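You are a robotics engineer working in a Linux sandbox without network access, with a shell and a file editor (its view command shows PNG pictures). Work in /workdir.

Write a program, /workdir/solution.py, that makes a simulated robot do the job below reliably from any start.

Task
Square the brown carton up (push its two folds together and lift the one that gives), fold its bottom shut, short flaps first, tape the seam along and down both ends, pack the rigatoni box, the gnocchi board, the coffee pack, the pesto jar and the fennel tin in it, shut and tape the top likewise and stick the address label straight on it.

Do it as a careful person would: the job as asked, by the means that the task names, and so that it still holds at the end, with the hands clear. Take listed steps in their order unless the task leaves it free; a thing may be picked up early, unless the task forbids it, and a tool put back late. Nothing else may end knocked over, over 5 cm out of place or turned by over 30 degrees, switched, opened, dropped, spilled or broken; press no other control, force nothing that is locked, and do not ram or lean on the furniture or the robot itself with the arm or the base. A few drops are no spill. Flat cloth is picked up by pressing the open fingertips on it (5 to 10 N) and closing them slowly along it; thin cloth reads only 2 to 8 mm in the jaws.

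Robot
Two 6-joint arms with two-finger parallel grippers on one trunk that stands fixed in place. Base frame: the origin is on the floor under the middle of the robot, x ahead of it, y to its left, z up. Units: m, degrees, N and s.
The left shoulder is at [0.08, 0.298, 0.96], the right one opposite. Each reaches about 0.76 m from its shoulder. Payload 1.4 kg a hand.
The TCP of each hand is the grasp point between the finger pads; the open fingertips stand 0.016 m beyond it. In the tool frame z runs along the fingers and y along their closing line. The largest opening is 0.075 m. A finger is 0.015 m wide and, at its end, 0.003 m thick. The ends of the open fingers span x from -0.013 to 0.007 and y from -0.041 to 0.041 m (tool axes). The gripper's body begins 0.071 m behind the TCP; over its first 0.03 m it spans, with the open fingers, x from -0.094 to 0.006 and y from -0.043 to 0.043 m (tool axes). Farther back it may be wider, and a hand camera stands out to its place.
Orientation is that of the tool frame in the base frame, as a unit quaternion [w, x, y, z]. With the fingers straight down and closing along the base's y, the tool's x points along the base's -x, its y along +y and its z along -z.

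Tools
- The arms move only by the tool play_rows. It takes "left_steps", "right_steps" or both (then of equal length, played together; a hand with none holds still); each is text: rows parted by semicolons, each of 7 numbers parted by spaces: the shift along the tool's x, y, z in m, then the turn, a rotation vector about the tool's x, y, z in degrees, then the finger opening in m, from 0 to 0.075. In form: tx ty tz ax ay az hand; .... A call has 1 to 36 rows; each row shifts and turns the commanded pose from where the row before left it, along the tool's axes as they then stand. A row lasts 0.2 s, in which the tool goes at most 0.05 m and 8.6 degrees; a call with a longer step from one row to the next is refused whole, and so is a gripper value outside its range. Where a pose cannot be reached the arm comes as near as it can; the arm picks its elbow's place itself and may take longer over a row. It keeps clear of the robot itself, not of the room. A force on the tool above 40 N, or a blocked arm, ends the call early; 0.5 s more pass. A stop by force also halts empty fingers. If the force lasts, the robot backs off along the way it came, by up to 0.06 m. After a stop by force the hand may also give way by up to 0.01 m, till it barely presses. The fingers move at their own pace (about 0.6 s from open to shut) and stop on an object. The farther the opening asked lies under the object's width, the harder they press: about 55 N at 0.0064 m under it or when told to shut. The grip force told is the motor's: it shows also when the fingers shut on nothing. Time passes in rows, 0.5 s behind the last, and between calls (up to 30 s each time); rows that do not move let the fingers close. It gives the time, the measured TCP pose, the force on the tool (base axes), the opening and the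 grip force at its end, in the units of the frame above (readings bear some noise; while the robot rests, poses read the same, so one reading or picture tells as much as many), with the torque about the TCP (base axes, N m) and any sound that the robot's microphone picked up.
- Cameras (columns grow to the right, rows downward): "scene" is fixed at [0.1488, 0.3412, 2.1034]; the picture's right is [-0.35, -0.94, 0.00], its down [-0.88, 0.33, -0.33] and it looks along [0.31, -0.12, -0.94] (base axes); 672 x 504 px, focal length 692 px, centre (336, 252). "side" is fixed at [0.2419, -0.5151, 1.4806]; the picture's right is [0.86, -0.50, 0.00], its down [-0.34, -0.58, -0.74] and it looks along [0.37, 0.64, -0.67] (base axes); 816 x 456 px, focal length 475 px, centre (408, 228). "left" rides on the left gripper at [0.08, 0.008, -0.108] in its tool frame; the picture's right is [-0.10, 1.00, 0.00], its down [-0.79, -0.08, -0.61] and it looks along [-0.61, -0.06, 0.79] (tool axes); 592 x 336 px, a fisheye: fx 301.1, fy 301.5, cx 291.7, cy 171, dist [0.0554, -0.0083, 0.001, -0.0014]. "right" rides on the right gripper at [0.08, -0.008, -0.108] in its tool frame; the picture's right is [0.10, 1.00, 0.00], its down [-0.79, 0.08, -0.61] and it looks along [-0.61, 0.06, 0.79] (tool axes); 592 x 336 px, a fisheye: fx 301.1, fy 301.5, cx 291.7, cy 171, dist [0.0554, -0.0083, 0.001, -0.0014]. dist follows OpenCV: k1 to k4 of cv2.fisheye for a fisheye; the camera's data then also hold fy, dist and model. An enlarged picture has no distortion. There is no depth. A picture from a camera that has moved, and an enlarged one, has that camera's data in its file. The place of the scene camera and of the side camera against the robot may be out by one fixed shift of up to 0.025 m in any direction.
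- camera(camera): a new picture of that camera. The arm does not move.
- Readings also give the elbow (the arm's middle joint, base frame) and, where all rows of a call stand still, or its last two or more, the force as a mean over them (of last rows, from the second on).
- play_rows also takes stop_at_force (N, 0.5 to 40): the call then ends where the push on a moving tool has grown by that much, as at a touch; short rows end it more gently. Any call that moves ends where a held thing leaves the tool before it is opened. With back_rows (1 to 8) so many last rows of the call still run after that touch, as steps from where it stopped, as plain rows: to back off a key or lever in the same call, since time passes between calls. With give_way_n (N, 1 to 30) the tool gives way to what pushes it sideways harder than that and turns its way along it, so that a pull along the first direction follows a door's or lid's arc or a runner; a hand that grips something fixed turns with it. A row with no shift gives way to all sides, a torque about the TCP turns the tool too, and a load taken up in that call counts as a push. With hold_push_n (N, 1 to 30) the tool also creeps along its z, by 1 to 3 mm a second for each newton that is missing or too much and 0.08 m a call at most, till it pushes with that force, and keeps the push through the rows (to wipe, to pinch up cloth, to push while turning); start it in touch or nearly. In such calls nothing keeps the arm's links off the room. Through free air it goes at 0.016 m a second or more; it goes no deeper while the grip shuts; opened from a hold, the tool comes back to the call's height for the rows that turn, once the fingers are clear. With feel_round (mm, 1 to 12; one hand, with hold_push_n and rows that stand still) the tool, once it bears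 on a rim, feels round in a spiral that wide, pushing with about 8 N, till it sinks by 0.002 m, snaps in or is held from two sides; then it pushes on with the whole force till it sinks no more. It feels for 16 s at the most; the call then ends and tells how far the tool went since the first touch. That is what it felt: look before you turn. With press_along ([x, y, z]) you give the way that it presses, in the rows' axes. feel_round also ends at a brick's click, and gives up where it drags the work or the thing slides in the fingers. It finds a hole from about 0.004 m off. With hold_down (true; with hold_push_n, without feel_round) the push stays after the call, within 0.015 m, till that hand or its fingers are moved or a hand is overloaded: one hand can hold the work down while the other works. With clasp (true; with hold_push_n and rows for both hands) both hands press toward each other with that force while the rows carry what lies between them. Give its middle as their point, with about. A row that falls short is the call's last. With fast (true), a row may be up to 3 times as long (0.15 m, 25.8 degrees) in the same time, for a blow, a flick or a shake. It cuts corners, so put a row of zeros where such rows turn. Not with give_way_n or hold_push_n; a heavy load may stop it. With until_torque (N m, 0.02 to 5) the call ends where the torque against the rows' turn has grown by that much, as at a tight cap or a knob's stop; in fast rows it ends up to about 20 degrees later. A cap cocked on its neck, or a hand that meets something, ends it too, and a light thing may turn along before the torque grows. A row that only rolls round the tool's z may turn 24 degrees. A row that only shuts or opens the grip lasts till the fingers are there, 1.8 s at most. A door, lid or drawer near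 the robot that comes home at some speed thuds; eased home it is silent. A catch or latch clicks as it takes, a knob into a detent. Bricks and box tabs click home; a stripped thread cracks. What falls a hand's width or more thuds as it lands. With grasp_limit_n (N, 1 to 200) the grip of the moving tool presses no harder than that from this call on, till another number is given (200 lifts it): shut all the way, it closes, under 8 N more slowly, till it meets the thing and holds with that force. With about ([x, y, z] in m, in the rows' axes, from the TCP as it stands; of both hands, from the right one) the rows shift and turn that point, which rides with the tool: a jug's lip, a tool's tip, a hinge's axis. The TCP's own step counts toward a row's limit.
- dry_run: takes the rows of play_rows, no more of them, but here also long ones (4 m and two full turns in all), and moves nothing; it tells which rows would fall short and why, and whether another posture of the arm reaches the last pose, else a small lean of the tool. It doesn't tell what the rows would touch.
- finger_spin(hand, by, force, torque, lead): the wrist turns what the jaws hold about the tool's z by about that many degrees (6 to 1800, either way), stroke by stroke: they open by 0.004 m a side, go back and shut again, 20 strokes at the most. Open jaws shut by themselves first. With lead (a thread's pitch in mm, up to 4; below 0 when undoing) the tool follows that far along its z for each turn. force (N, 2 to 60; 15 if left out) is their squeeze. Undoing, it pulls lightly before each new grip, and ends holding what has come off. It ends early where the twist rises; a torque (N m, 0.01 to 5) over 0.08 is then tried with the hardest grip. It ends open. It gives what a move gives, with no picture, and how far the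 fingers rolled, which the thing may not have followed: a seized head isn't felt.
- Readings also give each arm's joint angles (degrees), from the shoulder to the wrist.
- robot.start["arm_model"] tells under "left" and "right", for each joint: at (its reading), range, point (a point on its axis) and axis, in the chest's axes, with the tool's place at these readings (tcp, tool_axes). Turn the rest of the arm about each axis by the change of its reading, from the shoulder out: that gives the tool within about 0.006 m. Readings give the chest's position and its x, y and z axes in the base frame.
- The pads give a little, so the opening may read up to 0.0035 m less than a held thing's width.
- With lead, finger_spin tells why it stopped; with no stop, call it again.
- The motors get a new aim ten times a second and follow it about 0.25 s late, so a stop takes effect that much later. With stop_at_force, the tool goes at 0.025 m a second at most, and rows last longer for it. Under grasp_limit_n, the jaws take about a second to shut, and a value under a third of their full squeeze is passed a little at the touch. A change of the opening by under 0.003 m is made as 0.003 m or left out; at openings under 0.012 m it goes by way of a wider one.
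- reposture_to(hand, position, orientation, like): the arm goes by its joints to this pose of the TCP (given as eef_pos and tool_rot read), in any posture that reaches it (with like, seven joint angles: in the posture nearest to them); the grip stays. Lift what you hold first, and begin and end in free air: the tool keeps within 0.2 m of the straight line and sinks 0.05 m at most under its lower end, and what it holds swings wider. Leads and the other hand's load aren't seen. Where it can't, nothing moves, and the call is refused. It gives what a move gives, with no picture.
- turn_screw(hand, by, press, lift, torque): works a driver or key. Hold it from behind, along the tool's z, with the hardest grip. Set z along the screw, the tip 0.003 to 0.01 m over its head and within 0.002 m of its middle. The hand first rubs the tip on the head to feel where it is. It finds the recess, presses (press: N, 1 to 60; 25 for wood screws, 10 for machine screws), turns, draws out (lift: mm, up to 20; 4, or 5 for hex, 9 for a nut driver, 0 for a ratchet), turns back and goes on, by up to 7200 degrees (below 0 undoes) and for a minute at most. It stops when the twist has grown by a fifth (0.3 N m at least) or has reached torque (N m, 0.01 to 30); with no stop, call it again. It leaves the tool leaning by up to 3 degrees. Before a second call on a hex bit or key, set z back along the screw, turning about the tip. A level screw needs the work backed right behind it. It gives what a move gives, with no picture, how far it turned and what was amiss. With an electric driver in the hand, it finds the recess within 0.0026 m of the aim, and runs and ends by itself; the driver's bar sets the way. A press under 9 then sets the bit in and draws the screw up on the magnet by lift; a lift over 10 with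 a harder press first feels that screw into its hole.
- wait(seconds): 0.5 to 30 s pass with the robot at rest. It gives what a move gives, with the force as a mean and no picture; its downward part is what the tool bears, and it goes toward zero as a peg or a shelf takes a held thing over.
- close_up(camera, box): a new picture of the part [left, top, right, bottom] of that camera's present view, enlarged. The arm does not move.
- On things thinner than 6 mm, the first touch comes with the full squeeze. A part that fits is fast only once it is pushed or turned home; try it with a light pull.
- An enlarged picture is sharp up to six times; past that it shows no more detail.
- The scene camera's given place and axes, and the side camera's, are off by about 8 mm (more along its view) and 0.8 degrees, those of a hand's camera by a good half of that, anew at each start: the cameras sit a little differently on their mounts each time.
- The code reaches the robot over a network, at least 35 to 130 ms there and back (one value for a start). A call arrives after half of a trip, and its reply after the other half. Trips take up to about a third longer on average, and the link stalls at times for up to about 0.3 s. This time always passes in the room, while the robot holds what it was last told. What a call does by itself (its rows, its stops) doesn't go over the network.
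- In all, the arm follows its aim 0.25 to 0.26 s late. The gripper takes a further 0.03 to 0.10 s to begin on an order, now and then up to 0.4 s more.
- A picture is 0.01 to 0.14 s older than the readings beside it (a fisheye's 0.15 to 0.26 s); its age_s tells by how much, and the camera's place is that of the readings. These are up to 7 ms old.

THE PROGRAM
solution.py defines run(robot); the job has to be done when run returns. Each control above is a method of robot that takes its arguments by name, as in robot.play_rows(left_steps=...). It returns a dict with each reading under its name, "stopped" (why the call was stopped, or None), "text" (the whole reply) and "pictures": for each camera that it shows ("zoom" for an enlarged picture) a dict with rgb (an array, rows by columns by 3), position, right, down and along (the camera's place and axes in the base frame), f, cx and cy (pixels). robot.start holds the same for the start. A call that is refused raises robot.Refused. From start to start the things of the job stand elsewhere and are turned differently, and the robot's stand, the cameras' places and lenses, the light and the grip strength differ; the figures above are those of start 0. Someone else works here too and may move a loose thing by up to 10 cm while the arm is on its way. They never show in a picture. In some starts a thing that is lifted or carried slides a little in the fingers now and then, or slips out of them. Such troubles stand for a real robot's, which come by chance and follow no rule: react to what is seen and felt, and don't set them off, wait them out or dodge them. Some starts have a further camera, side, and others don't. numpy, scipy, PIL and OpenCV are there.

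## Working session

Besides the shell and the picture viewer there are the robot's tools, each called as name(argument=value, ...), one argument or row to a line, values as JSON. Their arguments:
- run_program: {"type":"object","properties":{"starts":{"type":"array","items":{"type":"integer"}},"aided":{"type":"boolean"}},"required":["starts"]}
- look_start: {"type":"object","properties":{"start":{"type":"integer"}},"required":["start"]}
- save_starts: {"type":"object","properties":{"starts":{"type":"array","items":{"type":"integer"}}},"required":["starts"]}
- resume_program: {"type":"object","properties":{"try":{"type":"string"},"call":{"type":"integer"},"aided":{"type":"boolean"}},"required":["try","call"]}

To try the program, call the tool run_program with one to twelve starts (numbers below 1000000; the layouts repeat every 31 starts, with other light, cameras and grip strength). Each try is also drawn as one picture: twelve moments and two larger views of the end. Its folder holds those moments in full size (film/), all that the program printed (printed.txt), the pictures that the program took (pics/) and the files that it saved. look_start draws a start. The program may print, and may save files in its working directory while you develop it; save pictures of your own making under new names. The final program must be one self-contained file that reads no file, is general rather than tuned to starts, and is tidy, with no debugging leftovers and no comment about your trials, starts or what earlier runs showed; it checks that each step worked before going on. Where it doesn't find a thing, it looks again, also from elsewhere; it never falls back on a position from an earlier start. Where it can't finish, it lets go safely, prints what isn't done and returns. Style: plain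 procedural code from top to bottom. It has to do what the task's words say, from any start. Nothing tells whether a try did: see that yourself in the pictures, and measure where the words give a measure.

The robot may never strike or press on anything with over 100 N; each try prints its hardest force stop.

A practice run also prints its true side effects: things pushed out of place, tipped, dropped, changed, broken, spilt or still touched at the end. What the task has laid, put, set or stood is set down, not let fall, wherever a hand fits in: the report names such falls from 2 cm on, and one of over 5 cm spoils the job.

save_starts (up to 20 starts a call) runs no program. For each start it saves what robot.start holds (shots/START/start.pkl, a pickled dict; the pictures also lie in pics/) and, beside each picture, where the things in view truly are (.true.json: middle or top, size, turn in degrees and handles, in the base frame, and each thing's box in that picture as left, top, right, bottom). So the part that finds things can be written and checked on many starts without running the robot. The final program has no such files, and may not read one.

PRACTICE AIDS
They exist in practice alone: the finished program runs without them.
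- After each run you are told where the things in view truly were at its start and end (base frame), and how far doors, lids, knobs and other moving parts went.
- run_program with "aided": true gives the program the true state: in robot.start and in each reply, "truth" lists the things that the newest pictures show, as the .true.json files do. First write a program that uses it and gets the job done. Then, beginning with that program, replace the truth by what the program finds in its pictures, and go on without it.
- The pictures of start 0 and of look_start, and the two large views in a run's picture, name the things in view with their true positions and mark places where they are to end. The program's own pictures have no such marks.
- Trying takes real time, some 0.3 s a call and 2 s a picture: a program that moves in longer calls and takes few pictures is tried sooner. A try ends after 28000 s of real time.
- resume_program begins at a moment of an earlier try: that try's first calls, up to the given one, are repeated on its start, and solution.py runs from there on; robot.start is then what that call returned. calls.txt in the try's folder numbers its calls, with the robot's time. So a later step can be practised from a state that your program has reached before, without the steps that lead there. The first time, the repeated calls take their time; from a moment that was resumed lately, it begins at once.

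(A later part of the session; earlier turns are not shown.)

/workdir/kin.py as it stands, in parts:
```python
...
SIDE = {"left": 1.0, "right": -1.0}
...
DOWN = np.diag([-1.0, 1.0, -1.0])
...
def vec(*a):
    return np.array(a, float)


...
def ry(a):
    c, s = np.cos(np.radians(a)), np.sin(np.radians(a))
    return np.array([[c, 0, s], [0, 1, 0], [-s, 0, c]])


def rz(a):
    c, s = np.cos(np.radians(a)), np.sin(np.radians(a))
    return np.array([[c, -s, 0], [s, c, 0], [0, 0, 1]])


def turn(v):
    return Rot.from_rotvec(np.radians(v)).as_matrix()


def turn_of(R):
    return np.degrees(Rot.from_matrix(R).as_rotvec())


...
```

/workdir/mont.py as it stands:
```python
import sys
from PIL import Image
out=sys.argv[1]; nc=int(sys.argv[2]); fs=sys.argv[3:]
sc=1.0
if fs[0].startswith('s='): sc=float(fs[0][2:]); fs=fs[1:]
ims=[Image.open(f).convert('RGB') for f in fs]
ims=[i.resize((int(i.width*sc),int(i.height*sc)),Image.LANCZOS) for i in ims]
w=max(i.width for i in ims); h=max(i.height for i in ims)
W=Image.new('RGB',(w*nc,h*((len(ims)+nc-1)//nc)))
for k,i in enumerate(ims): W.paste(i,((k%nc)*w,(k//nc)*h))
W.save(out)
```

```bash
cd /workdir; cat $(ls -d runs/* | tail -1)/printed.txt
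```

```text
start 0.0 [0.2733, -0.0072, 0.967] [0.0, -0.002, 1.0, 0.004] [0.2, 0.2, 0.4] [48.6, 26.2, 0.0, 75.2, 78.2, 89.7, 48.4] None ['scene', 'right', 'left', 'side']
zero 0.8 [0.2734, -0.0071, 0.9671] [0.0, -0.002, 1.0, 0.004] [-0.8, -1.1, -0.5] [48.6, 26.2, 0.0, 75.2, 78.2, 89.7, 48.4] None []
time_s: 0.8
left_eef_pos: [0.2924, 0.267, 0.9665]
left_tool_rot: [0.0, 0.003, 1.0, 0.004]
left_ft_force: [0.3, 0.3, 0.6]
left_mean force: [-0.42, 0.44, -0.07]
left_moment: [0.01, 0.02, -0.01]
left_grip_width: 0.075
left_gripper_force: 0.2
left_joint angles: [7.1, 1.5, 0.0, 106.2, 72.3, 90.4, 6.8]
left_elbow: [0.087, 0.297, 1.2239]
right_eef_pos: [0.2734, -0.0071, 0.9671]
right_tool_rot: [0.0, -0.002, 1.0, 0.004]
right_ft_force: [-0.8, -1.1, -0.5]
right_mean force: [-0.31, 0.13, 0.21]
right_moment: [0.04, 0.01, 0.02]
right_grip_width: 0.075
right_gripper_force: 0.1
right_joint angles: [48.6, 26.2, 0.0, 75.2, 78.2, 89.7, 48.4]
right_elbow: [0.1501, -0.1981, 1.1969]
right joints allow a turn about the tool's z of: [70.0, -170.0]
chest position: [-0.0001, -0.0, 0.96]
chest axes: [[1.0, 0.0, 0.0], [0.0, 1.0, 0.0], [0.0, 0.0, 1.0]]
zero 1.5 [0.2734, -0.0071, 0.9671] [0.0, -0.002, 1.0, 0.004] [-0.5, 0.4, 0.1] [48.6, 26.2, 0.0, 75.2, 78.2, 89.7, 48.4] None []
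zero 2.3 [0.2734, -0.0071, 0.9671] [0.0, -0.002, 1.0, 0.004] [-0.1, 0.1, 0.1] [48.6, 26.2, 0.0, 75.2, 78.2, 89.7, 48.4] None []
zero 3.1 [0.2734, -0.0071, 0.9671] [0.0, -0.002, 1.0, 0.004] [0.2, 0.6, -0.1] [48.6, 26.2, 0.0, 75.2, 78.2, 89.7, 48.4] None []
out 4.6 [0.3762, -0.1062, 0.9675] [0.004, 0.0, 1.0, 0.005] [-6.2, -3.4, -2.4] [28.2, 30.8, 0.0, 68.1, 80.5, 89.8, 28.2] None []
zero 5.4 [0.3764, -0.1063, 0.9675] [0.004, 0.001, 1.0, 0.005] [-4.3, -2.6, -1.5] [28.2, 30.8, 0.0, 68.1, 80.5, 89.8, 28.2] None []
back 7.0 [0.2734, -0.0081, 0.9668] [-0.002, -0.003, 1.0, 0.003] [3.5, 3.2, 2.7] [48.5, 26.4, 0.0, 75.0, 78.6, 89.7, 48.1] None []
out 8.5 [0.3735, -0.1076, 0.9647] [0.004, 0.001, 1.0, 0.004] [-6.8, -4.5, -3.1] [28.2, 29.9, 0.0, 70.0, 79.4, 89.8, 28.3] None []
zero 9.3 [0.3735, -0.1077, 0.9647] [0.004, 0.001, 1.0, 0.004] [-5.5, -1.8, -2.4] [28.2, 30.0, 0.0, 70.0, 79.5, 89.8, 28.3] None []
back 10.9 [0.2735, -0.0078, 0.9664] [-0.002, -0.004, 1.0, 0.002] [1.4, -0.7, 0.0] [48.5, 26.4, 0.0, 75.0, 78.5, 89.7, 48.1] None []
out 12.4 [0.3765, -0.1059, 0.9671] [0.004, 0.001, 1.0, 0.004] [0.3, 0.9, 0.6] [28.2, 30.8, 0.0, 68.1, 80.4, 89.8, 28.3] None []
zero 13.2 [0.3765, -0.106, 0.967] [0.004, 0.001, 1.0, 0.004] [0.2, -0.4, 1.5] [28.2, 30.8, 0.0, 68.1, 80.4, 89.8, 28.3] None []
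back 14.8 [0.2747, -0.0085, 0.9688] [-0.001, -0.004, 1.0, 0.003] [3.2, 1.1, 0.6] [48.3, 26.5, 0.0, 74.4, 79.0, 89.7, 47.9] None []
out 16.3 [0.3747, -0.1576, 0.9665] [0.003, 0.001, 1.0, 0.003] [-6.2, -1.1, -1.4] [21.6, 25.0, 0.0, 77.0, 77.5, 89.8, 21.6] None []
up2 17.1 [0.3755, -0.1577, 0.9684] [0.003, 0.001, 1.0, 0.003] [-5.8, -1.9, -2.5] [21.6, 25.2, 0.0, 76.2, 78.1, 89.9, 21.6] None []
up2 17.9 [0.3749, -0.1577, 0.9696] [0.003, 0.001, 1.0, 0.003] [-4.7, -2.9, -2.2] [21.5, 25.2, 0.0, 75.9, 78.4, 89.9, 21.6] None []
up2 18.6 [0.3751, -0.1579, 0.9718] [0.004, 0.001, 1.0, 0.003] [-4.2, -1.3, -1.8] [21.5, 25.2, 0.0, 75.5, 78.9, 89.9, 21.6] None []
up2 19.4 [0.3755, -0.1577, 0.9739] [0.004, 0.001, 1.0, 0.003] [-5.5, -1.9, -1.9] [21.5, 25.3, 0.0, 74.8, 79.3, 89.9, 21.6] None []
up2 20.1 [0.3749, -0.1579, 0.9754] [0.003, 0.0, 1.0, 0.003] [-3.5, -1.1, -2.5] [21.6, 25.3, 0.0, 74.5, 79.8, 89.8, 21.6] None []
up2 21.0 [0.3755, -0.1571, 0.9775] [0.004, 0.0, 1.0, 0.003] [2.4, 0.6, 1.4] [21.6, 25.4, 0.0, 73.9, 80.2, 89.8, 21.6] None []
dn2 21.8 [0.3749, -0.1576, 0.9764] [0.002, 0.0, 1.0, 0.003] [0.7, 0.2, 1.2] [21.6, 25.4, 0.0, 74.2, 80.1, 89.8, 21.6] None []
dn2 22.6 [0.3736, -0.1578, 0.9729] [0.0, 0.0, 1.0, 0.002] [5.2, 1.7, 1.5] [21.6, 25.3, 0.0, 75.1, 79.5, 89.8, 21.6] None []
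dn2 23.4 [0.3737, -0.1582, 0.9711] [-0.001, 0.0, 1.0, 0.001] [4.0, 0.9, 1.4] [21.6, 25.3, 0.0, 75.5, 79.2, 89.8, 21.6] None []
dn2 24.1 [0.3739, -0.1576, 0.9698] [0.0, 0.0, 1.0, 0.002] [1.3, 0.2, 2.2] [21.6, 25.4, 0.0, 75.8, 78.8, 89.8, 21.6] None []
dn2 24.9 [0.3738, -0.1578, 0.9681] [-0.001, 0.0, 1.0, 0.001] [2.0, 0.1, 1.2] [21.6, 25.4, 0.0, 76.2, 78.5, 89.8, 21.6] None []
dn2 25.8 [0.3733, -0.1576, 0.9651] [-0.001, -0.001, 1.0, 0.001] [0.0, -0.1, -0.4] [21.7, 25.3, 0.0, 76.9, 77.9, 89.8, 21.6] None []
y2 26.5 [0.3734, -0.1558, 0.9654] [0.0, -0.003, 1.0, 0.002] [-3.1, -1.5, -0.9] [21.9, 25.4, 0.0, 76.7, 77.9, 89.8, 21.6] None []
y2 27.3 [0.3731, -0.1545, 0.966] [0.0, -0.004, 1.0, 0.002] [-6.0, -3.1, -2.6] [22.1, 25.4, 0.0, 76.6, 77.9, 89.8, 21.8] None []
y2 28.1 [0.375, -0.1521, 0.9655] [0.002, -0.003, 1.0, 0.003] [-2.0, -2.0, -0.3] [22.4, 25.8, 0.0, 76.0, 77.9, 89.8, 22.0] None []
y2 28.8 [0.3744, -0.1499, 0.966] [0.002, -0.003, 1.0, 0.003] [-3.8, -2.1, -1.4] [22.7, 25.9, 0.0, 75.9, 77.9, 89.8, 22.3] None []
y2 29.6 [0.3756, -0.1475, 0.9662] [0.004, -0.004, 1.0, 0.003] [-2.2, -1.6, -0.6] [22.9, 26.2, 0.0, 75.4, 78.0, 89.8, 22.6] None []
y2 30.3 [0.3754, -0.1457, 0.9664] [0.004, -0.004, 1.0, 0.003] [-5.2, -2.4, -2.6] [23.2, 26.3, 0.0, 75.1, 78.1, 89.8, 22.8] None []
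wait 31.9 [0.3755, -0.1456, 0.9664] [0.004, -0.004, 1.0, 0.003] [-4.6, -3.0, -1.6] [23.2, 26.3, 0.0, 75.1, 78.1, 89.8, 22.8] None []
right hand would fall short: row 1 (row 1: joint 4 at its end (1 is at the shoulder); short by 0.338 m and 0.0 degrees; no clear posture reaches the last pose from here)
60.291842460632324
```

```bash
cd /workdir; cat > mot.py <<'E'


class State:
    """What the program knows: the robot, its last reply and the commanded poses."""


S = State()


def pose(hand):
    w = S.last[hand + "_tool_rot"]
    return vec(*S.last[hand + "_eef_pos"]), Rot.from_quat([w[1], w[2], w[3], w[0]]).as_matrix()


def force(hand):
    return vec(*S.last.get(hand + "_mean force", S.last[hand + "_ft_force"]))


def width(hand):
    return S.last[hand + "_grip_width"]


def call(tool, **args):
    reply = getattr(S.robot, tool)(**args)
    if "left_eef_pos" in reply:
        S.last = reply
    return reply


def begin(robot):
    S.robot, S.last = robot, robot.start
    S.cmd = {h: pose(h) for h in SIDE}
    S.grip = {h: 0.075 for h in SIDE}


def tool(azimuth, tilt=0.0, roll=0.0):
    """Tool axes: fingers down, leant by tilt so that they point along the azimuth, rolled about themselves."""
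    return rz(azimuth) @ ry(-tilt) @ DOWN @ rz(roll)


def blend(a, b, t):
    return a[0] + t * (b[0] - a[0]), a[1] @ turn(t * turn_of(a[1].T @ b[1]))


def play(paths, step=0.03, swing=7.0, rest=0, **options):
    """Takes each hand through its list of (position, axes[, opening]); the lists run in step."""
    rows = {h: [] for h in paths}
    at = {h: S.cmd[h] for h in paths}
    grip = dict(S.grip)
    for k in range(max(len(w) for w in paths.values())):
        goal = {h: w[min(k, len(w) - 1)] for h, w in paths.items()}
        n = 1
        for h, g in goal.items():
            n = max(n, np.linalg.norm(g[0] - at[h][0]) / step, np.linalg.norm(turn_of(at[h][1].T @ g[1])) / swing)
        n = int(np.ceil(n - 1e-6))
        for h, g in goal.items():
            grip[h] = g[2] if len(g) > 2 else grip[h]
            rows[h] += [blend(at[h], g, (i + 1) / n) + (grip[h],) for i in range(n)]
            at[h] = g
    for h in rows:
        rows[h] += [rows[h][-1]] * rest
    for k in range(0, len(rows[h]), 36):
        for h in rows:
            text = []
            for p, R, g in rows[h][k:k + 36]:
                p0, R0 = S.cmd[h]
                text.append("%.5f %.5f %.5f %.3f %.3f %.3f %.4f" % (*(R0.T @ (p - p0)), *turn_of(R0.T @ R), g))
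                S.cmd[h], S.grip[h] = (p, R), g
            options[h + "_steps"] = ";".join(text)
        if call("play_rows", **options)["stopped"]:
            for h in rows:
                S.cmd[h] = pose(h)
            return False
    return True


def move(hand, p=None, R=None, grip=None, **options):
    goal = (S.cmd[hand][0] if p is None else p, S.cmd[hand][1] if R is None else R, S.grip[hand] if grip is None else grip)
    return play({hand: [goal]}, **options)


def project(pic, P):
    c = (np.asarray(P, float) - pic["position"]) @ np.array([pic["right"], pic["down"], pic["along"]]).T
    if pic.get("model") == "fisheye":
        r = np.hypot(c[..., 0], c[..., 1]) + 1e-9
        t = np.arctan2(r, c[..., 2])
        k = t * (1 + sum(d * t ** (2 * i + 2) for i, d in enumerate(pic["dist"]))) / r
    else:
        k = 1 / c[..., 2]
    return np.stack([pic["cx"] + pic["f"] * k * c[..., 0], pic["cy"] + pic.get("fy", pic["f"]) * k * c[..., 1]], -1)
E
cat > dev.py <<'E'

import time, pickle, base64, zlib
from PIL import Image
np.set_printoptions(precision=4, suppress=True, linewidth=200)
NC=[0]
def log(*a):
    with open('log.txt','a') as f: print(*a,file=f)
_call=call
def call(tool,**args):
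    t=time.time()
    r=_call(tool,**args); NC[0]+=1
    with open('trace.txt','a') as f:
        s='%d %s t=%s real=%.1f '%(NC[0],tool,S.last['time_s'],time.time()-t)+str({k:v for k,v in args.items() if not k.endswith('_steps')})
        for h in SIDE:
            if h+'_steps' in args:
                p,R=pose(h); s+='\n    %s cmd %s err %s rot %s F %s M %s w %.4f q %s'%(h[0],S.cmd[h][0],((p-S.cmd[h][0])*1000).round(1),turn_of(R@S.cmd[h][1].T).round(1),force(h),S.last[h+'_moment'],width(h),S.last[h+'_joint angles'])
        extra=[l for l in r['text'].split('\n') if not l.startswith(('left_','right_','chest','time_s','right joints allow','left joints allow'))]
        if tool not in('camera','close_up') and (extra or r['stopped']): s+='\n    !! %s %s'%(r['stopped'],extra)
        print(s,file=f)
    if 'truth' in r: TRUTH.update({t['name']:t for t in r['truth']})
    return r
TRUTH={}
def save(pic,name):
    Image.fromarray(np.ascontiguousarray(pic['rgb'])).save(name+'.png')
    pickle.dump({k:v for k,v in pic.items() if k!='rgb'},open(name+'.pkl','wb'))
def shot(name,cam,P=None,half=0.2):
    full=S.robot.start['pictures'].get(cam) or PICS0[cam]
    if P is None:
        p=call('camera',camera=cam)['pictures'][cam]
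    else:
        if cam in SIDE: full=call('camera',camera=cam)['pictures'][cam]
        u,v=project(full,P); r=half*full['f']/np.linalg.norm(P-full['position']); H,W=full['rgb'].shape[:2]
        p=call('close_up',camera=cam,box=[int(max(0,u-r)),int(max(0,v-r*H/W)),int(min(W,u+r)),int(min(H,v+r*H/W))])['pictures']['zoom']
    save(p,name); return p
PICS0={}
def mark(name):
    PICS0.update({k:dict(v,rgb=np.zeros_like(v['rgb'])) for k,v in S.robot.start['pictures'].items() if k in('scene','side') and k not in PICS0})
    d={k:v for k,v in S.__dict__.items() if k not in('robot','last')}
    pickle.dump((NC[0],d,PICS0,TRUTH),open('mark_%s.pkl'%name,'wb')); log('MARK',name,'call',NC[0],'t',S.last['time_s'])
def restore(robot):
    n,d,p,t=pickle.loads(zlib.decompress(base64.b64decode(RESUME)))
    NC[0]=n; S.__dict__.update(d); PICS0.update(p); TRUTH.update(t); S.robot=robot
    S.last=robot.start
    if 'left_eef_pos' not in S.last: call('wait',seconds=0.5)
def angles(tag=''):
    log(tag,' '.join('%s=%.0f'%(''.join(w[0] for w in n.split()[2:]),t['now']) for n,t in sorted(TRUTH.items()) if 'now' in t), {k:TRUTH['brown carton'].get(k) for k in('centre','yaw','tilt')} if 'brown carton' in TRUTH else '')
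E
cat > build.py <<'E'
import sys,base64,zlib,pickle,os
# usage: build.py exp.py [markfile]
parts=open('parts.txt').read().split()
s=''.join(open(f).read() for f in parts)+open('dev.py').read()
if len(sys.argv)>2:
    b=open(sys.argv[2],'rb').read(); s+='RESUME=%r\n'%base64.b64encode(zlib.compress(b)).decode(); print('resume at call',pickle.loads(b)[0])
s+=open(sys.argv[1]).read()
compile(s,'solution.py','exec'); open('solution.py','w').write(s)
E
echo "kin.py mot.py" > parts.txt
cat > e2.py <<'E'
def run(robot):
    begin(robot)
    # gun views
    play({'right':[(vec(0.40,-0.42,0.90),tool(0,0))],'left':[(vec(0.42,0.0,0.88),tool(-30,0))]})
    shot('g0','right',vec(0.55,-0.40,0.77),0.06)
    shot('h0','side',vec(0.42,0.0,0.95),0.2)
    shot('h0s','scene',vec(0.42,0.0,0.95),0.2)
    play({'right':[(vec(0.555,-0.40,0.85),tool(0,38))],'left':[(vec(0.42,0.0,0.95),tool(-90,90,0),0.075)]})
    shot('g1','right',vec(0.56,-0.40,0.77),0.06)
    shot('h1','side',vec(0.42,0.05,0.95),0.2)
    shot('h1s','scene',vec(0.42,0.05,0.95),0.2)
    play({'right':[(vec(0.50,-0.30,0.86),tool(-70,10))],'left':[(vec(0.42,0.0,0.95),tool(-90,90,-90),0.0)]})
    shot('g2','right',vec(0.56,-0.40,0.77),0.06)
    shot('h2','side',vec(0.42,0.05,0.95),0.2)
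    shot('h2s','scene',vec(0.42,0.05,0.95),0.2)
    play({'right':[(vec(0.30,-0.30,0.95),tool(0,0))],'left':[(vec(0.35,0.2,0.9),tool(-20,0,0),0.0)]})
    shot('g3','scene',vec(0.45,-0.41,0.77),0.22)
    shot('g4','scene',vec(0.56,-0.40,0.77),0.1)
    shot('g5','side',vec(0.56,-0.40,0.77),0.1)
    shot('g6','side',vec(0.45,-0.41,0.77),0.22)
    move('left',vec(0.35,0.2,0.775))
    for z in [0.765,0.755,0.745,0.735,0.725,0.715,0.775]:
        move('left',vec(0.35,0.2,z),step=0.01,rest=3)
    move('left',vec(0.35,0.2,0.73),stop_at_force=5)
    move('left',rest=3)
    move('left',vec(0.35,0.2,0.80),rest=3)
E
python3 build.py e2.py
```

```text
(no output)
```

run_program(
  starts=[9],
)

```text
start 9: the program ran to its end; ended at 33 s after 31 calls; force stops 2, the hardest at 57 N; side effects: none; picture: runs/005_start9/film.png
truly, at the start (base frame, m): brown carton middle [0.41, -0.045, 0.742], turned -90.0 degrees; rigatoni box middle [0.591, 0.324, 0.761], turned 10.0 degrees; brown carton inside top [0.36, -0.045, 0.828], turned -90.0 degrees; gnocchi board middle [0.455, 0.44, 0.748], turned 12.0 degrees; coffee pack middle [0.386, 0.341, 0.76], turned -20.0 degrees; pesto jar middle [0.605, 0.144, 0.766], turned 67.0 degrees; fennel tin middle [0.623, 0.008, 0.76], turned -145.0 degrees; address label middle [0.635, -0.3, 0.815], turned -90.0 degrees; red tape gun middle [0.439, -0.466, 0.769], turned 10.0 degrees; brown carton right bottom flap middle [0.315, -0.25, 0.745], turned to -0.0 degrees (shut 90.0, open 0.0); brown carton back bottom flap middle [0.311, -0.215, 0.752], turned to 0.0 degrees (shut 90.0, open 0.0); brown carton left bottom flap middle [0.315, -0.01, 0.749], turned to 0.0 degrees (shut 90.0, open 0.0); brown carton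 right wall middle [0.41, -0.25, 0.745], turned to 2.0 degrees (shut 90.0, open 0.0); brown carton left wall middle [0.41, -0.01, 0.749], turned to 2.0 degrees (shut 90.0, open 0.0); brown carton back wall middle [0.41, -0.215, 0.752], turned to 178.0 degrees (shut 90.0, open 0.0); brown carton front bottom flap middle [0.311, -0.045, 0.742], turned to 0.0 degrees (shut 90.0, open 0.0)
truly, at the end (base frame, m): brown carton middle [0.41, -0.045, 0.742], turned -90.0 degrees; rigatoni box middle [0.591, 0.324, 0.761], turned 10.0 degrees; brown carton inside top [0.36, -0.045, 0.828], turned -90.0 degrees; gnocchi board middle [0.455, 0.44, 0.748], turned 12.0 degrees; coffee pack middle [0.386, 0.341, 0.76], turned -20.0 degrees; pesto jar middle [0.605, 0.144, 0.766], turned 67.0 degrees; fennel tin middle [0.623, 0.008, 0.76], turned -145.0 degrees; address label middle [0.635, -0.3, 0.815], turned -90.0 degrees; brown carton right bottom flap middle [0.315, -0.25, 0.745], turned to -0.0 degrees (shut 90.0, open 0.0); brown carton back bottom flap middle [0.311, -0.215, 0.752], turned to 0.0 degrees (shut 90.0, open 0.0); brown carton left bottom flap middle [0.315, -0.01, 0.749], turned to 0.0 degrees (shut 90.0, open 0.0); brown carton left wall middle [0.41, -0.01, 0.749], turned to 2.0 degrees (shut 90.0, open 0.0); brown carton right wall middle [0.41, -0.25, 0.745], turned to 2.0 degrees (shut 90.0, open 0.0); brown carton back wall middle [0.41, -0.215, 0.752], turned to 178.0 degrees (shut 90.0, open 0.0); brown carton front bottom flap middle [0.311, -0.045, 0.742], turned to 0.0 degrees (shut 90.0, open 0.0); brown carton left top flap middle [0.505, -0.01, 0.749], turned to 0.0 degrees (shut 90.0, open 0.0)
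truly, parts that move: brown carton right bottom flap turns from 90 (shut) to 0 (open) degrees: -0 at the start, -0 to -0 on the way, -0 at the end; brown carton back bottom flap turns from 90 (shut) to 0 (open) degrees: 0 at the start, 0 to 0 on the way, 0 at the end; brown carton left bottom flap turns from 90 (shut) to 0 (open) degrees: 0 at the start, 0 to 0 on the way, 0 at the end; brown carton right wall turns from 90 (shut) to 0 (open) degrees: 2 at the start, 2 to 2 on the way, 2 at the end; brown carton left wall turns from 90 (shut) to 0 (open) degrees: 2 at the start, 2 to 2 on the way, 2 at the end; brown carton back wall turns from 90 (shut) to 0 (open) degrees: 178 at the start, 178 to 178 on the way, 178 at the end; brown carton front bottom flap turns from 90 (shut) to 0 (open) degrees: 0 at the start, 0 to 0 on the way, 0 at the end; brown carton left top flap turns from 90 (shut) to 0 (open) degrees: 0 at the start, 0 to 0 on the way, 0 at the end
```

```bash
cd /workdir; R=$(ls -d runs/* | tail -1); grep -v 'close_up\|camera' $R/trace.txt; python3 mont.py v/a.png 2 $R/h{0,0s,1,1s,2,2s}.png;  python3 mont.py v/b.png 2 $R/g{0,1,2,3,4,5}.png
```

```text
1 play_rows t=2.5 real=4.3 {}
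    l cmd [0.42 0.   0.88] err [-1.6  0.2 -1.4] rot [-0.4 -0.6  0.3] F [-6.9  4.5 -0.2] M [-0.08, -0.03, 0.04] w 0.0751 q [39.0, 65.7, 0.0, 26.5, 87.1, 90.0, 9.4]
    r cmd [ 0.4  -0.42  0.9 ] err [-3.   0.3  0.3] rot [-0.1  0.5  0.2] F [-6.4  2.1 -0.6] M [0.02, 0.04, 0.01] w 0.0751 q [-17.3, 30.3, 0.0, 84.4, 65.7, 90.2, -17.5]
6 play_rows t=7.2 real=6.4 {}
    l cmd [0.42 0.   0.95] err [ 1.  -0.2  0.2] rot [ 0.1 -0.2 -0.1] F [-0.3  0.1  3.1] M [0.01, 0.0, 0.06] w 0.0751 q [20.4, 29.7, 0.0, 124.6, -64.2, 20.3, -0.3]
    r cmd [ 0.555 -0.4    0.85 ] err [-0.6 -0.6  1.6] rot [-0.3  0.1  0. ] F [-4.1 -0.6  1.9] M [0.01, 0.11, 0.06] w 0.0751 q [-13.2, 33.8, 0.0, 95.9, 13.1, 82.1, -10.6]
11 play_rows t=11.5 real=8.7 {}
    l cmd [0.42 0.   0.95] err [-0.3 -0.5 -0.4] rot [ 0.1 -0.2 -0. ] F [-2.1  0.4  3.3] M [-0.02, 0.03, 0.0] w 0.0000 q [18.4, 43.1, 0.0, 113.9, -66.7, 18.3, 89.5]
    r cmd [ 0.5  -0.3   0.86] err [ 0.2 -1.5  1.3] rot [-0.1 -0.1  0.3] F [-1.7 -0.6 -0.4] M [-0.09, -0.02, 0.04] w 0.0751 q [-1.9, 41.1, 0.0, 74.7, 60.3, 99.4, 67.5]
16 play_rows t=15.9 real=7.0 {}
    l cmd [0.35 0.2  0.9 ] err [-0.1  0.4 -0.2] rot [0.  0.2 0.1] F [ 2.8  0.4 -0.5] M [-0.08, 0.01, 0.01] w 0.0000 q [19.1, 19.6, 0.0, 99.9, 60.7, 90.0, -0.9]
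    r cmd [ 0.3  -0.3   0.95] err [ 2.3 -2.3  0.8] rot [-0.1 -0.2 -0.1] F [ 5.1  0.  -0.4] M [-0.07, -0.01, 0.02] w 0.0751 q [-0.4, 3.3, 0.0, 107.8, 68.6, 90.1, -0.3]
21 play_rows t=18.8 real=3.6 {}
    l cmd [0.35  0.2   0.775] err [ 1.5 -1.   1.6] rot [-0.1  0.1 -0. ] F [ 0.  -0.3  2.7] M [0.02, 0.05, -0.01] w 0.0000 q [19.2, 32.6, 0.0, 112.2, 35.3, 89.9, -0.8]
22 play_rows t=20.3 real=3.4 {}
    l cmd [0.35  0.2   0.765] err [ 0.6 -0.7  1.4] rot [-0.1  0.2  0.1] F [-0.32  0.24  2.17] M [-0.01, 0.01, -0.02] w 0.0000 q [19.2, 34.1, 0.0, 112.8, 33.3, 89.9, -0.8]
23 play_rows t=21.7 real=2.4 {}
    l cmd [0.35  0.2   0.755] err [ 0.9 -0.7  1.5] rot [-0.1  0.2  0.1] F [-0.52  0.33  1.98] M [0.03, 0.05, 0.01] w 0.0000 q [19.2, 35.6, 0.0, 113.0, 31.5, 89.9, -0.8]
24 play_rows t=23.2 real=3.7 {}
    l cmd [0.35  0.2   0.745] err [ 0.1 -0.1  8.7] rot [0.2 0.5 0.1] F [-0.01 -0.15 24.1 ] M [-0.1, -0.23, 0.01] w 0.0000 q [19.1, 36.3, 0.0, 112.9, 31.5, 90.0, -0.8]
25 play_rows t=24.6 real=3.7 {}
    l cmd [0.35  0.2   0.735] err [-4.6  1.7 13.9] rot [0.7 1.7 0.1] F [-0.21 -0.46 37.43] M [-0.16, -0.41, 0.03] w 0.0000 q [19.1, 37.2, 0.0, 113.0, 31.7, 90.0, -0.7]
26 play_rows t=25.5 real=3.4 {}
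    l cmd [0.35  0.2   0.725] err [-1.1  3.6 29.3] rot [1.1 1.1 0.1] F [ 1.9  0.  14.6] M [0.04, -0.07, -0.03] w 0.0000 q [19.0, 36.4, 0.0, 112.5, 32.5, 90.7, -0.9]
    !! stopped in row 2 (left hand): the force on the tool passed its limit at 52 N (the readings are from after the stop); the commanded pose is now the measured one ['stops so far: 1, the hardest at 52 N', 'stopped in row 2 (left hand): the force on the tool passed its limit at 52 N (the readings are from after the stop); the commanded pose is now the measured one']
27 play_rows t=26.8 real=2.9 {}
    l cmd [0.35  0.2   0.715] err [-1.3  4.2 39.1] rot [ 0.9  0.8 -0. ] F [ 4.1 -1.6 17.6] M [-0.02, -0.1, 0.02] w 0.0000 q [19.2, 37.2, 0.0, 111.5, 33.8, 91.3, -0.7]
    !! stopped in row 3 (left hand): the force on the tool passed its limit at 57 N (the readings are from after the stop); the commanded pose is now the measured one ['stops so far: 2, the hardest at 57 N', 'stopped in row 3 (left hand): the force on the tool passed its limit at 57 N (the readings are from after the stop); the commanded pose is now the measured one']
28 play_rows t=28.6 real=4.8 {}
    l cmd [0.35  0.2   0.775] err [-4.5  1.2 -7. ] rot [ 0.2  0.7 -0.4] F [ 0.65  0.7  -2.6 ] M [0.06, -0.03, -0.04] w 0.0000 q [19.8, 35.4, 0.0, 110.7, 37.2, 91.3, -0.3]
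    !! None ['stops so far: 2, the hardest at 57 N']
29 play_rows t=30.2 real=4.4 {'stop_at_force': 5}
    l cmd [0.35 0.2  0.73] err [-3.8  0.2 26.1] rot [ 0.3  0.6 -0.4] F [ 1.3 -0.1  3.1] M [-0.03, -0.02, -0.01] w 0.0000 q [20.0, 37.3, 0.0, 110.9, 35.0, 91.4, -0.2]
    !! stopped in row 1 (left hand): the force on the tool changed by as much as was asked; the commanded pose now lies on the row's line, as far along as the tool got ['stops so far: 2, the hardest at 57 N', "stopped in row 1 (left hand): the force on the tool changed by as much as was asked; the commanded pose now lies on the row's line, as far along as the tool got"]
30 play_rows t=31.6 real=4.7 {}
    l cmd [0.3462 0.2002 0.7561] err [ 0.2  0.6 -0.2] rot [-0.1  0.1  0.2] F [-0.14  0.36  0.85] M [0.0, -0.04, -0.01] w 0.0000 q [19.8, 37.3, 0.0, 110.8, 35.0, 91.3, -0.2]
    !! None ['stops so far: 2, the hardest at 57 N']
31 play_rows t=33.2 real=4.2 {}
    l cmd [0.35 0.2  0.8 ] err [-0.9  0.9 -2.3] rot [-0.2  0.3  0.5] F [ 0.06 -0.49 -2.56] M [0.04, -0.03, 0.01] w 0.0000 q [19.6, 32.0, 0.0, 107.9, 43.4, 91.2, -0.2]
    !! None ['stops so far: 2, the hardest at 57 N']
```

View /workdir/v/a.png

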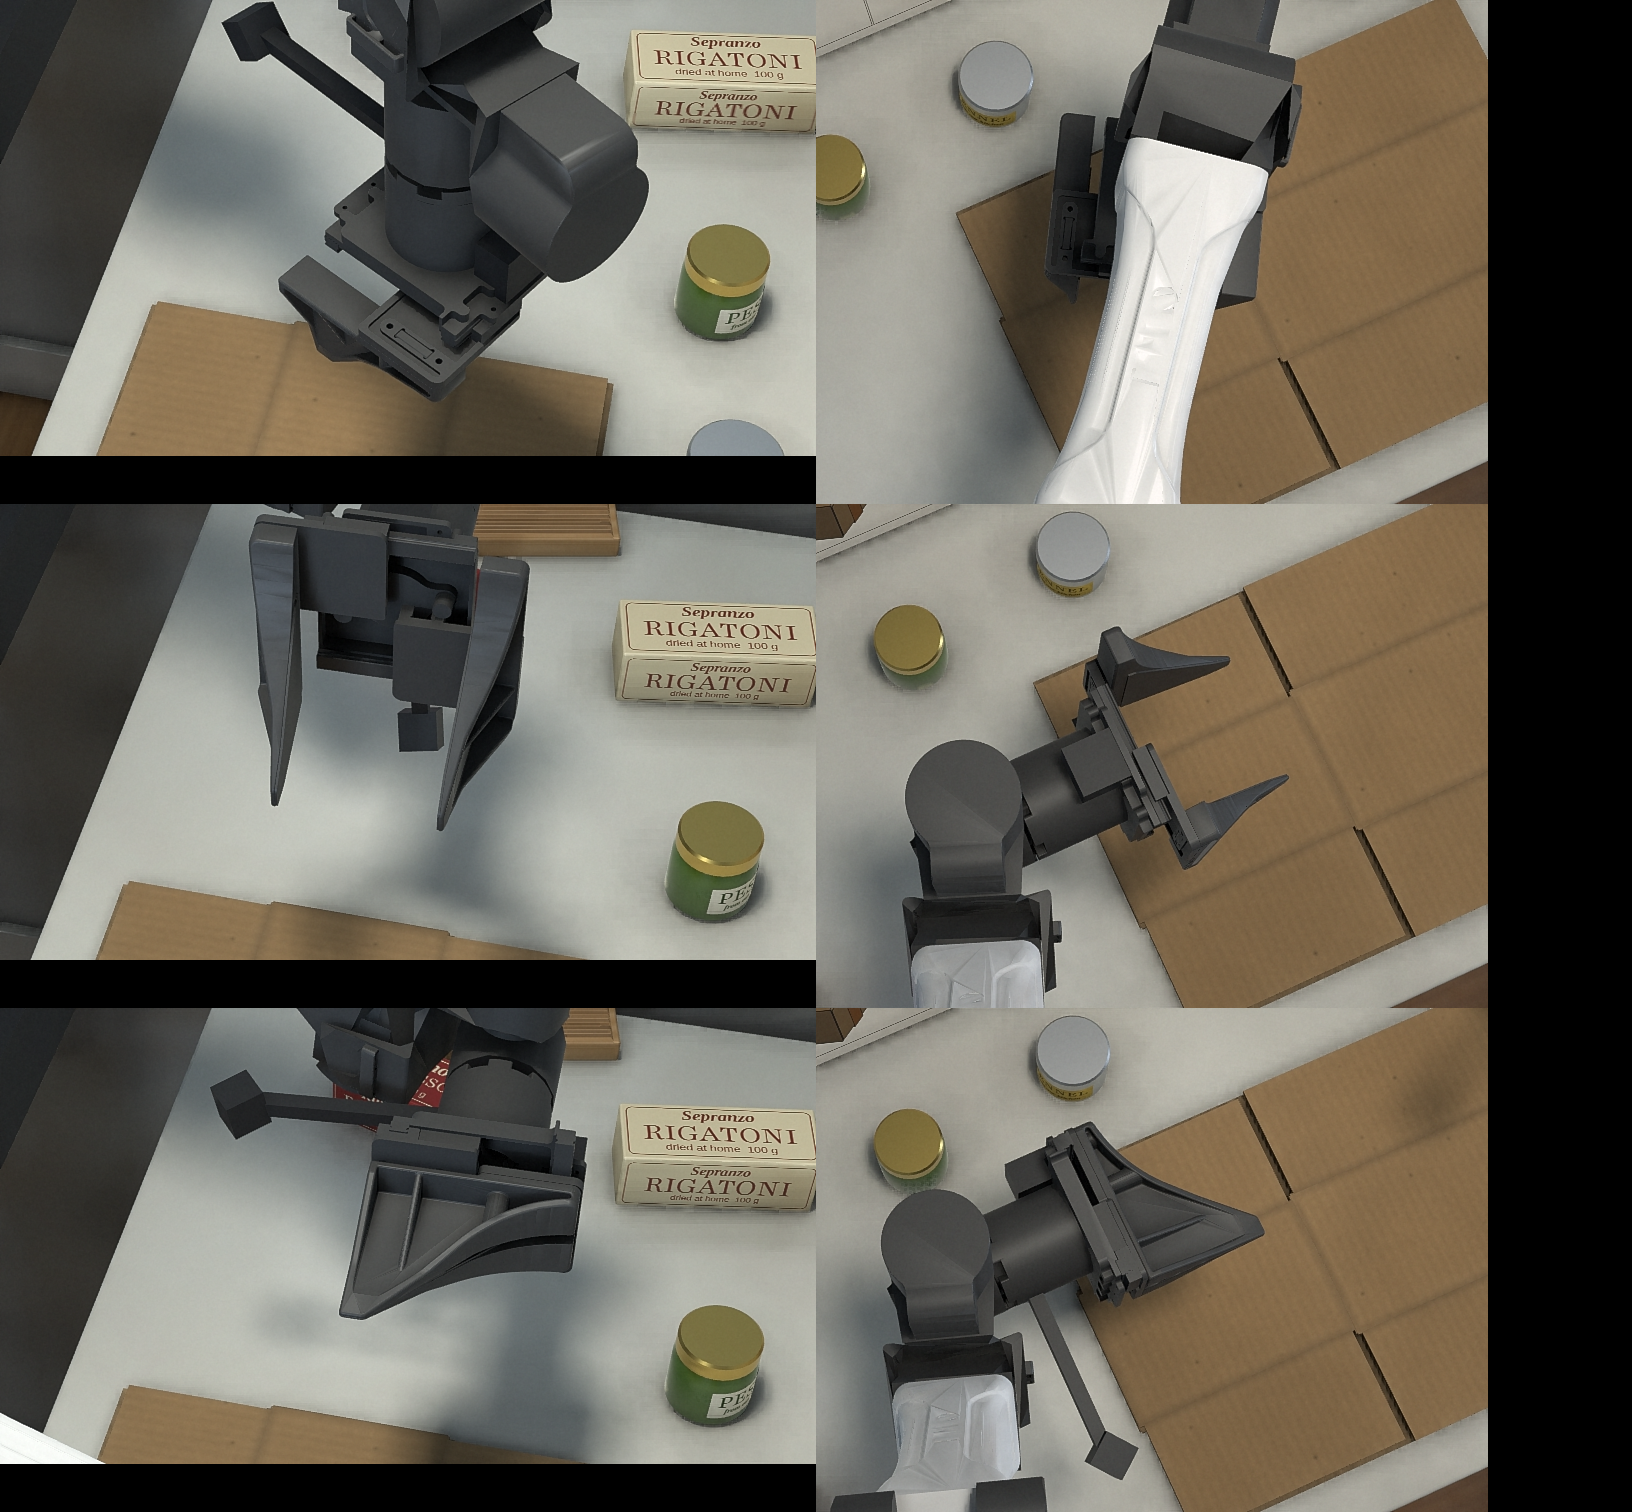

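View /workdir/v/b.png

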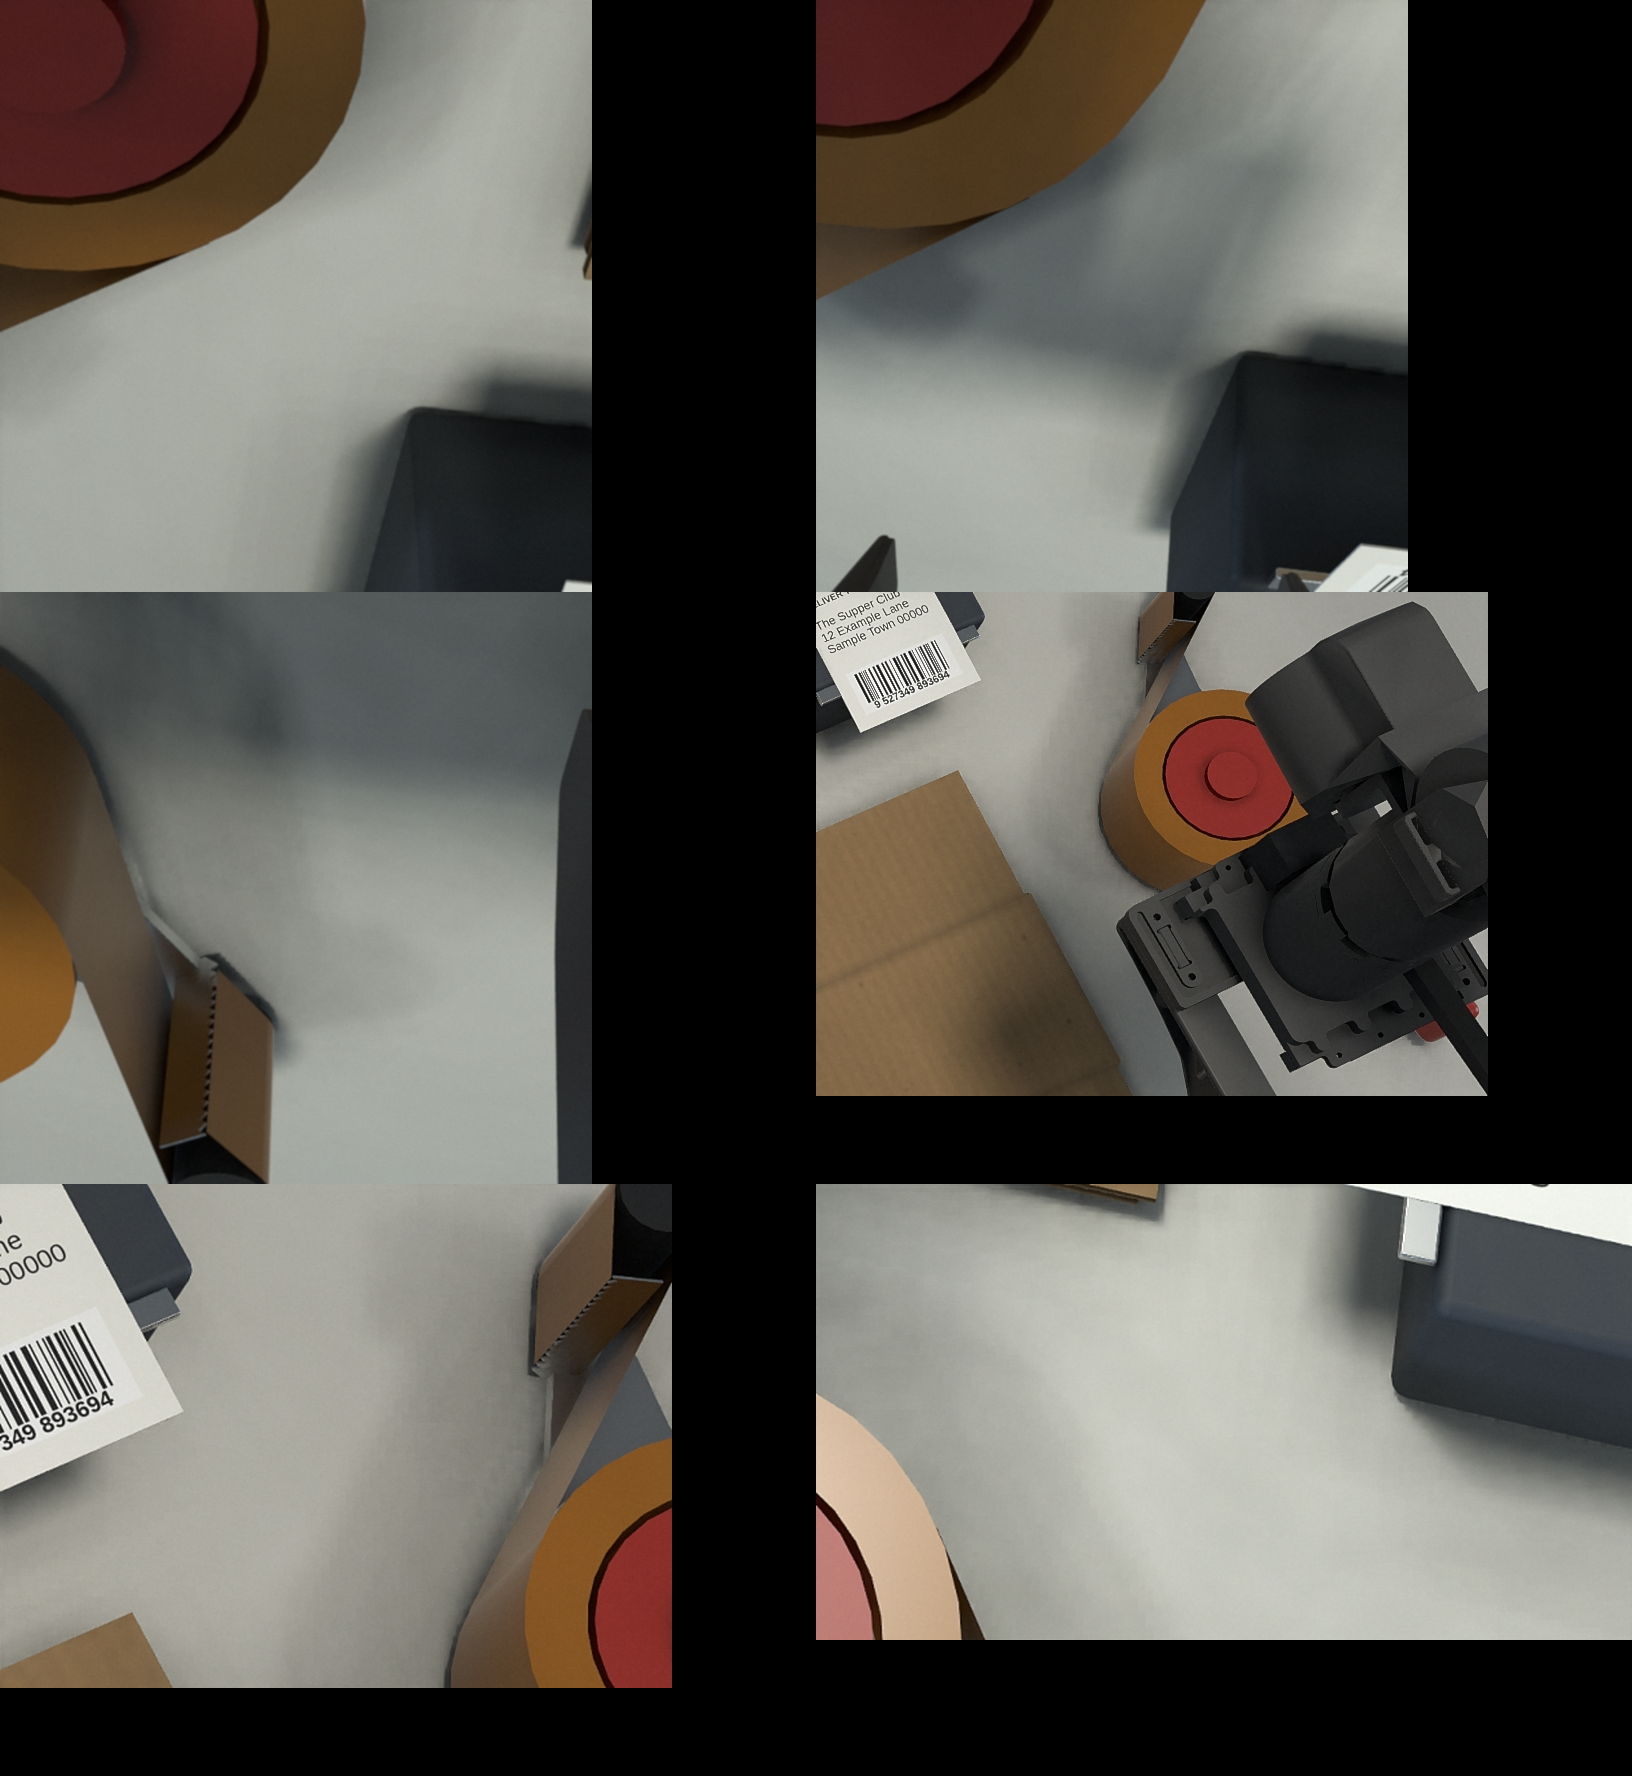

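```bash
cd /workdir; cat > util.py <<'E'
import json,pickle,glob,cv2,sys,os
import numpy as np
from PIL import Image
for _f in open('/workdir/parts.txt').read().split(): exec(open('/workdir/'+_f).read())
np.set_printoptions(precision=4, suppress=True, linewidth=200)
def load(path):
    b=path[:-4]
    d=pickle.load(open(b+'.pkl','rb')) if os.path.exists(b+'.pkl') else json.load(open(b+'.json'))
    d={k:(np.array(v) if isinstance(v,list) else v) for k,v in d.items()}
    d['rgb']=np.array(Image.open(path).convert('RGB')); return d
def rect(pic,o,ex,ey,nx,ny,res,grid=0.01):
    """image whose columns run along ex from o, rows along -ey (ey up)"""
    u,v=np.meshgrid(np.arange(nx),np.arange(ny))
    P=o+u[...,None]*res*ex+(ny-1-v[...,None])*res*ey
    m=project(pic,P).astype(np.float32)
    im=cv2.remap(pic['rgb'],m[...,0],m[...,1],cv2.INTER_LINEAR)
    if grid:
        g=int(round(grid/res))
        for i in range(0,nx,g):
            for j in range(ny-1,-1,-g): cv2.circle(im,(i,j),2 if (i//g)%5==0 and ((ny-1-j)//g)%5==0 else 1,(0,255,0),-1)
    return im
def wr(path,im): Image.fromarray(np.ascontiguousarray(im)).save(path)
def last(): return sorted(glob.glob('/workdir/runs/*'),key=lambda s:int(os.path.basename(s).split('_')[0]))[-1]
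E
cat > t.py <<'E'
from util import *
p=load('runs/003_start0/pics/006_zoom.png')
f=rz(10)@X; t=rz(10)@Y
c=vec(0.539,-0.366,0)
a=rect(p,c+vec(0,0,0.795)-0.18*f-0.10*t,f,t,1440,720,0.00025)
wr('v/a.png',a)
E
python3 t.py
```

```text
(no output)
```

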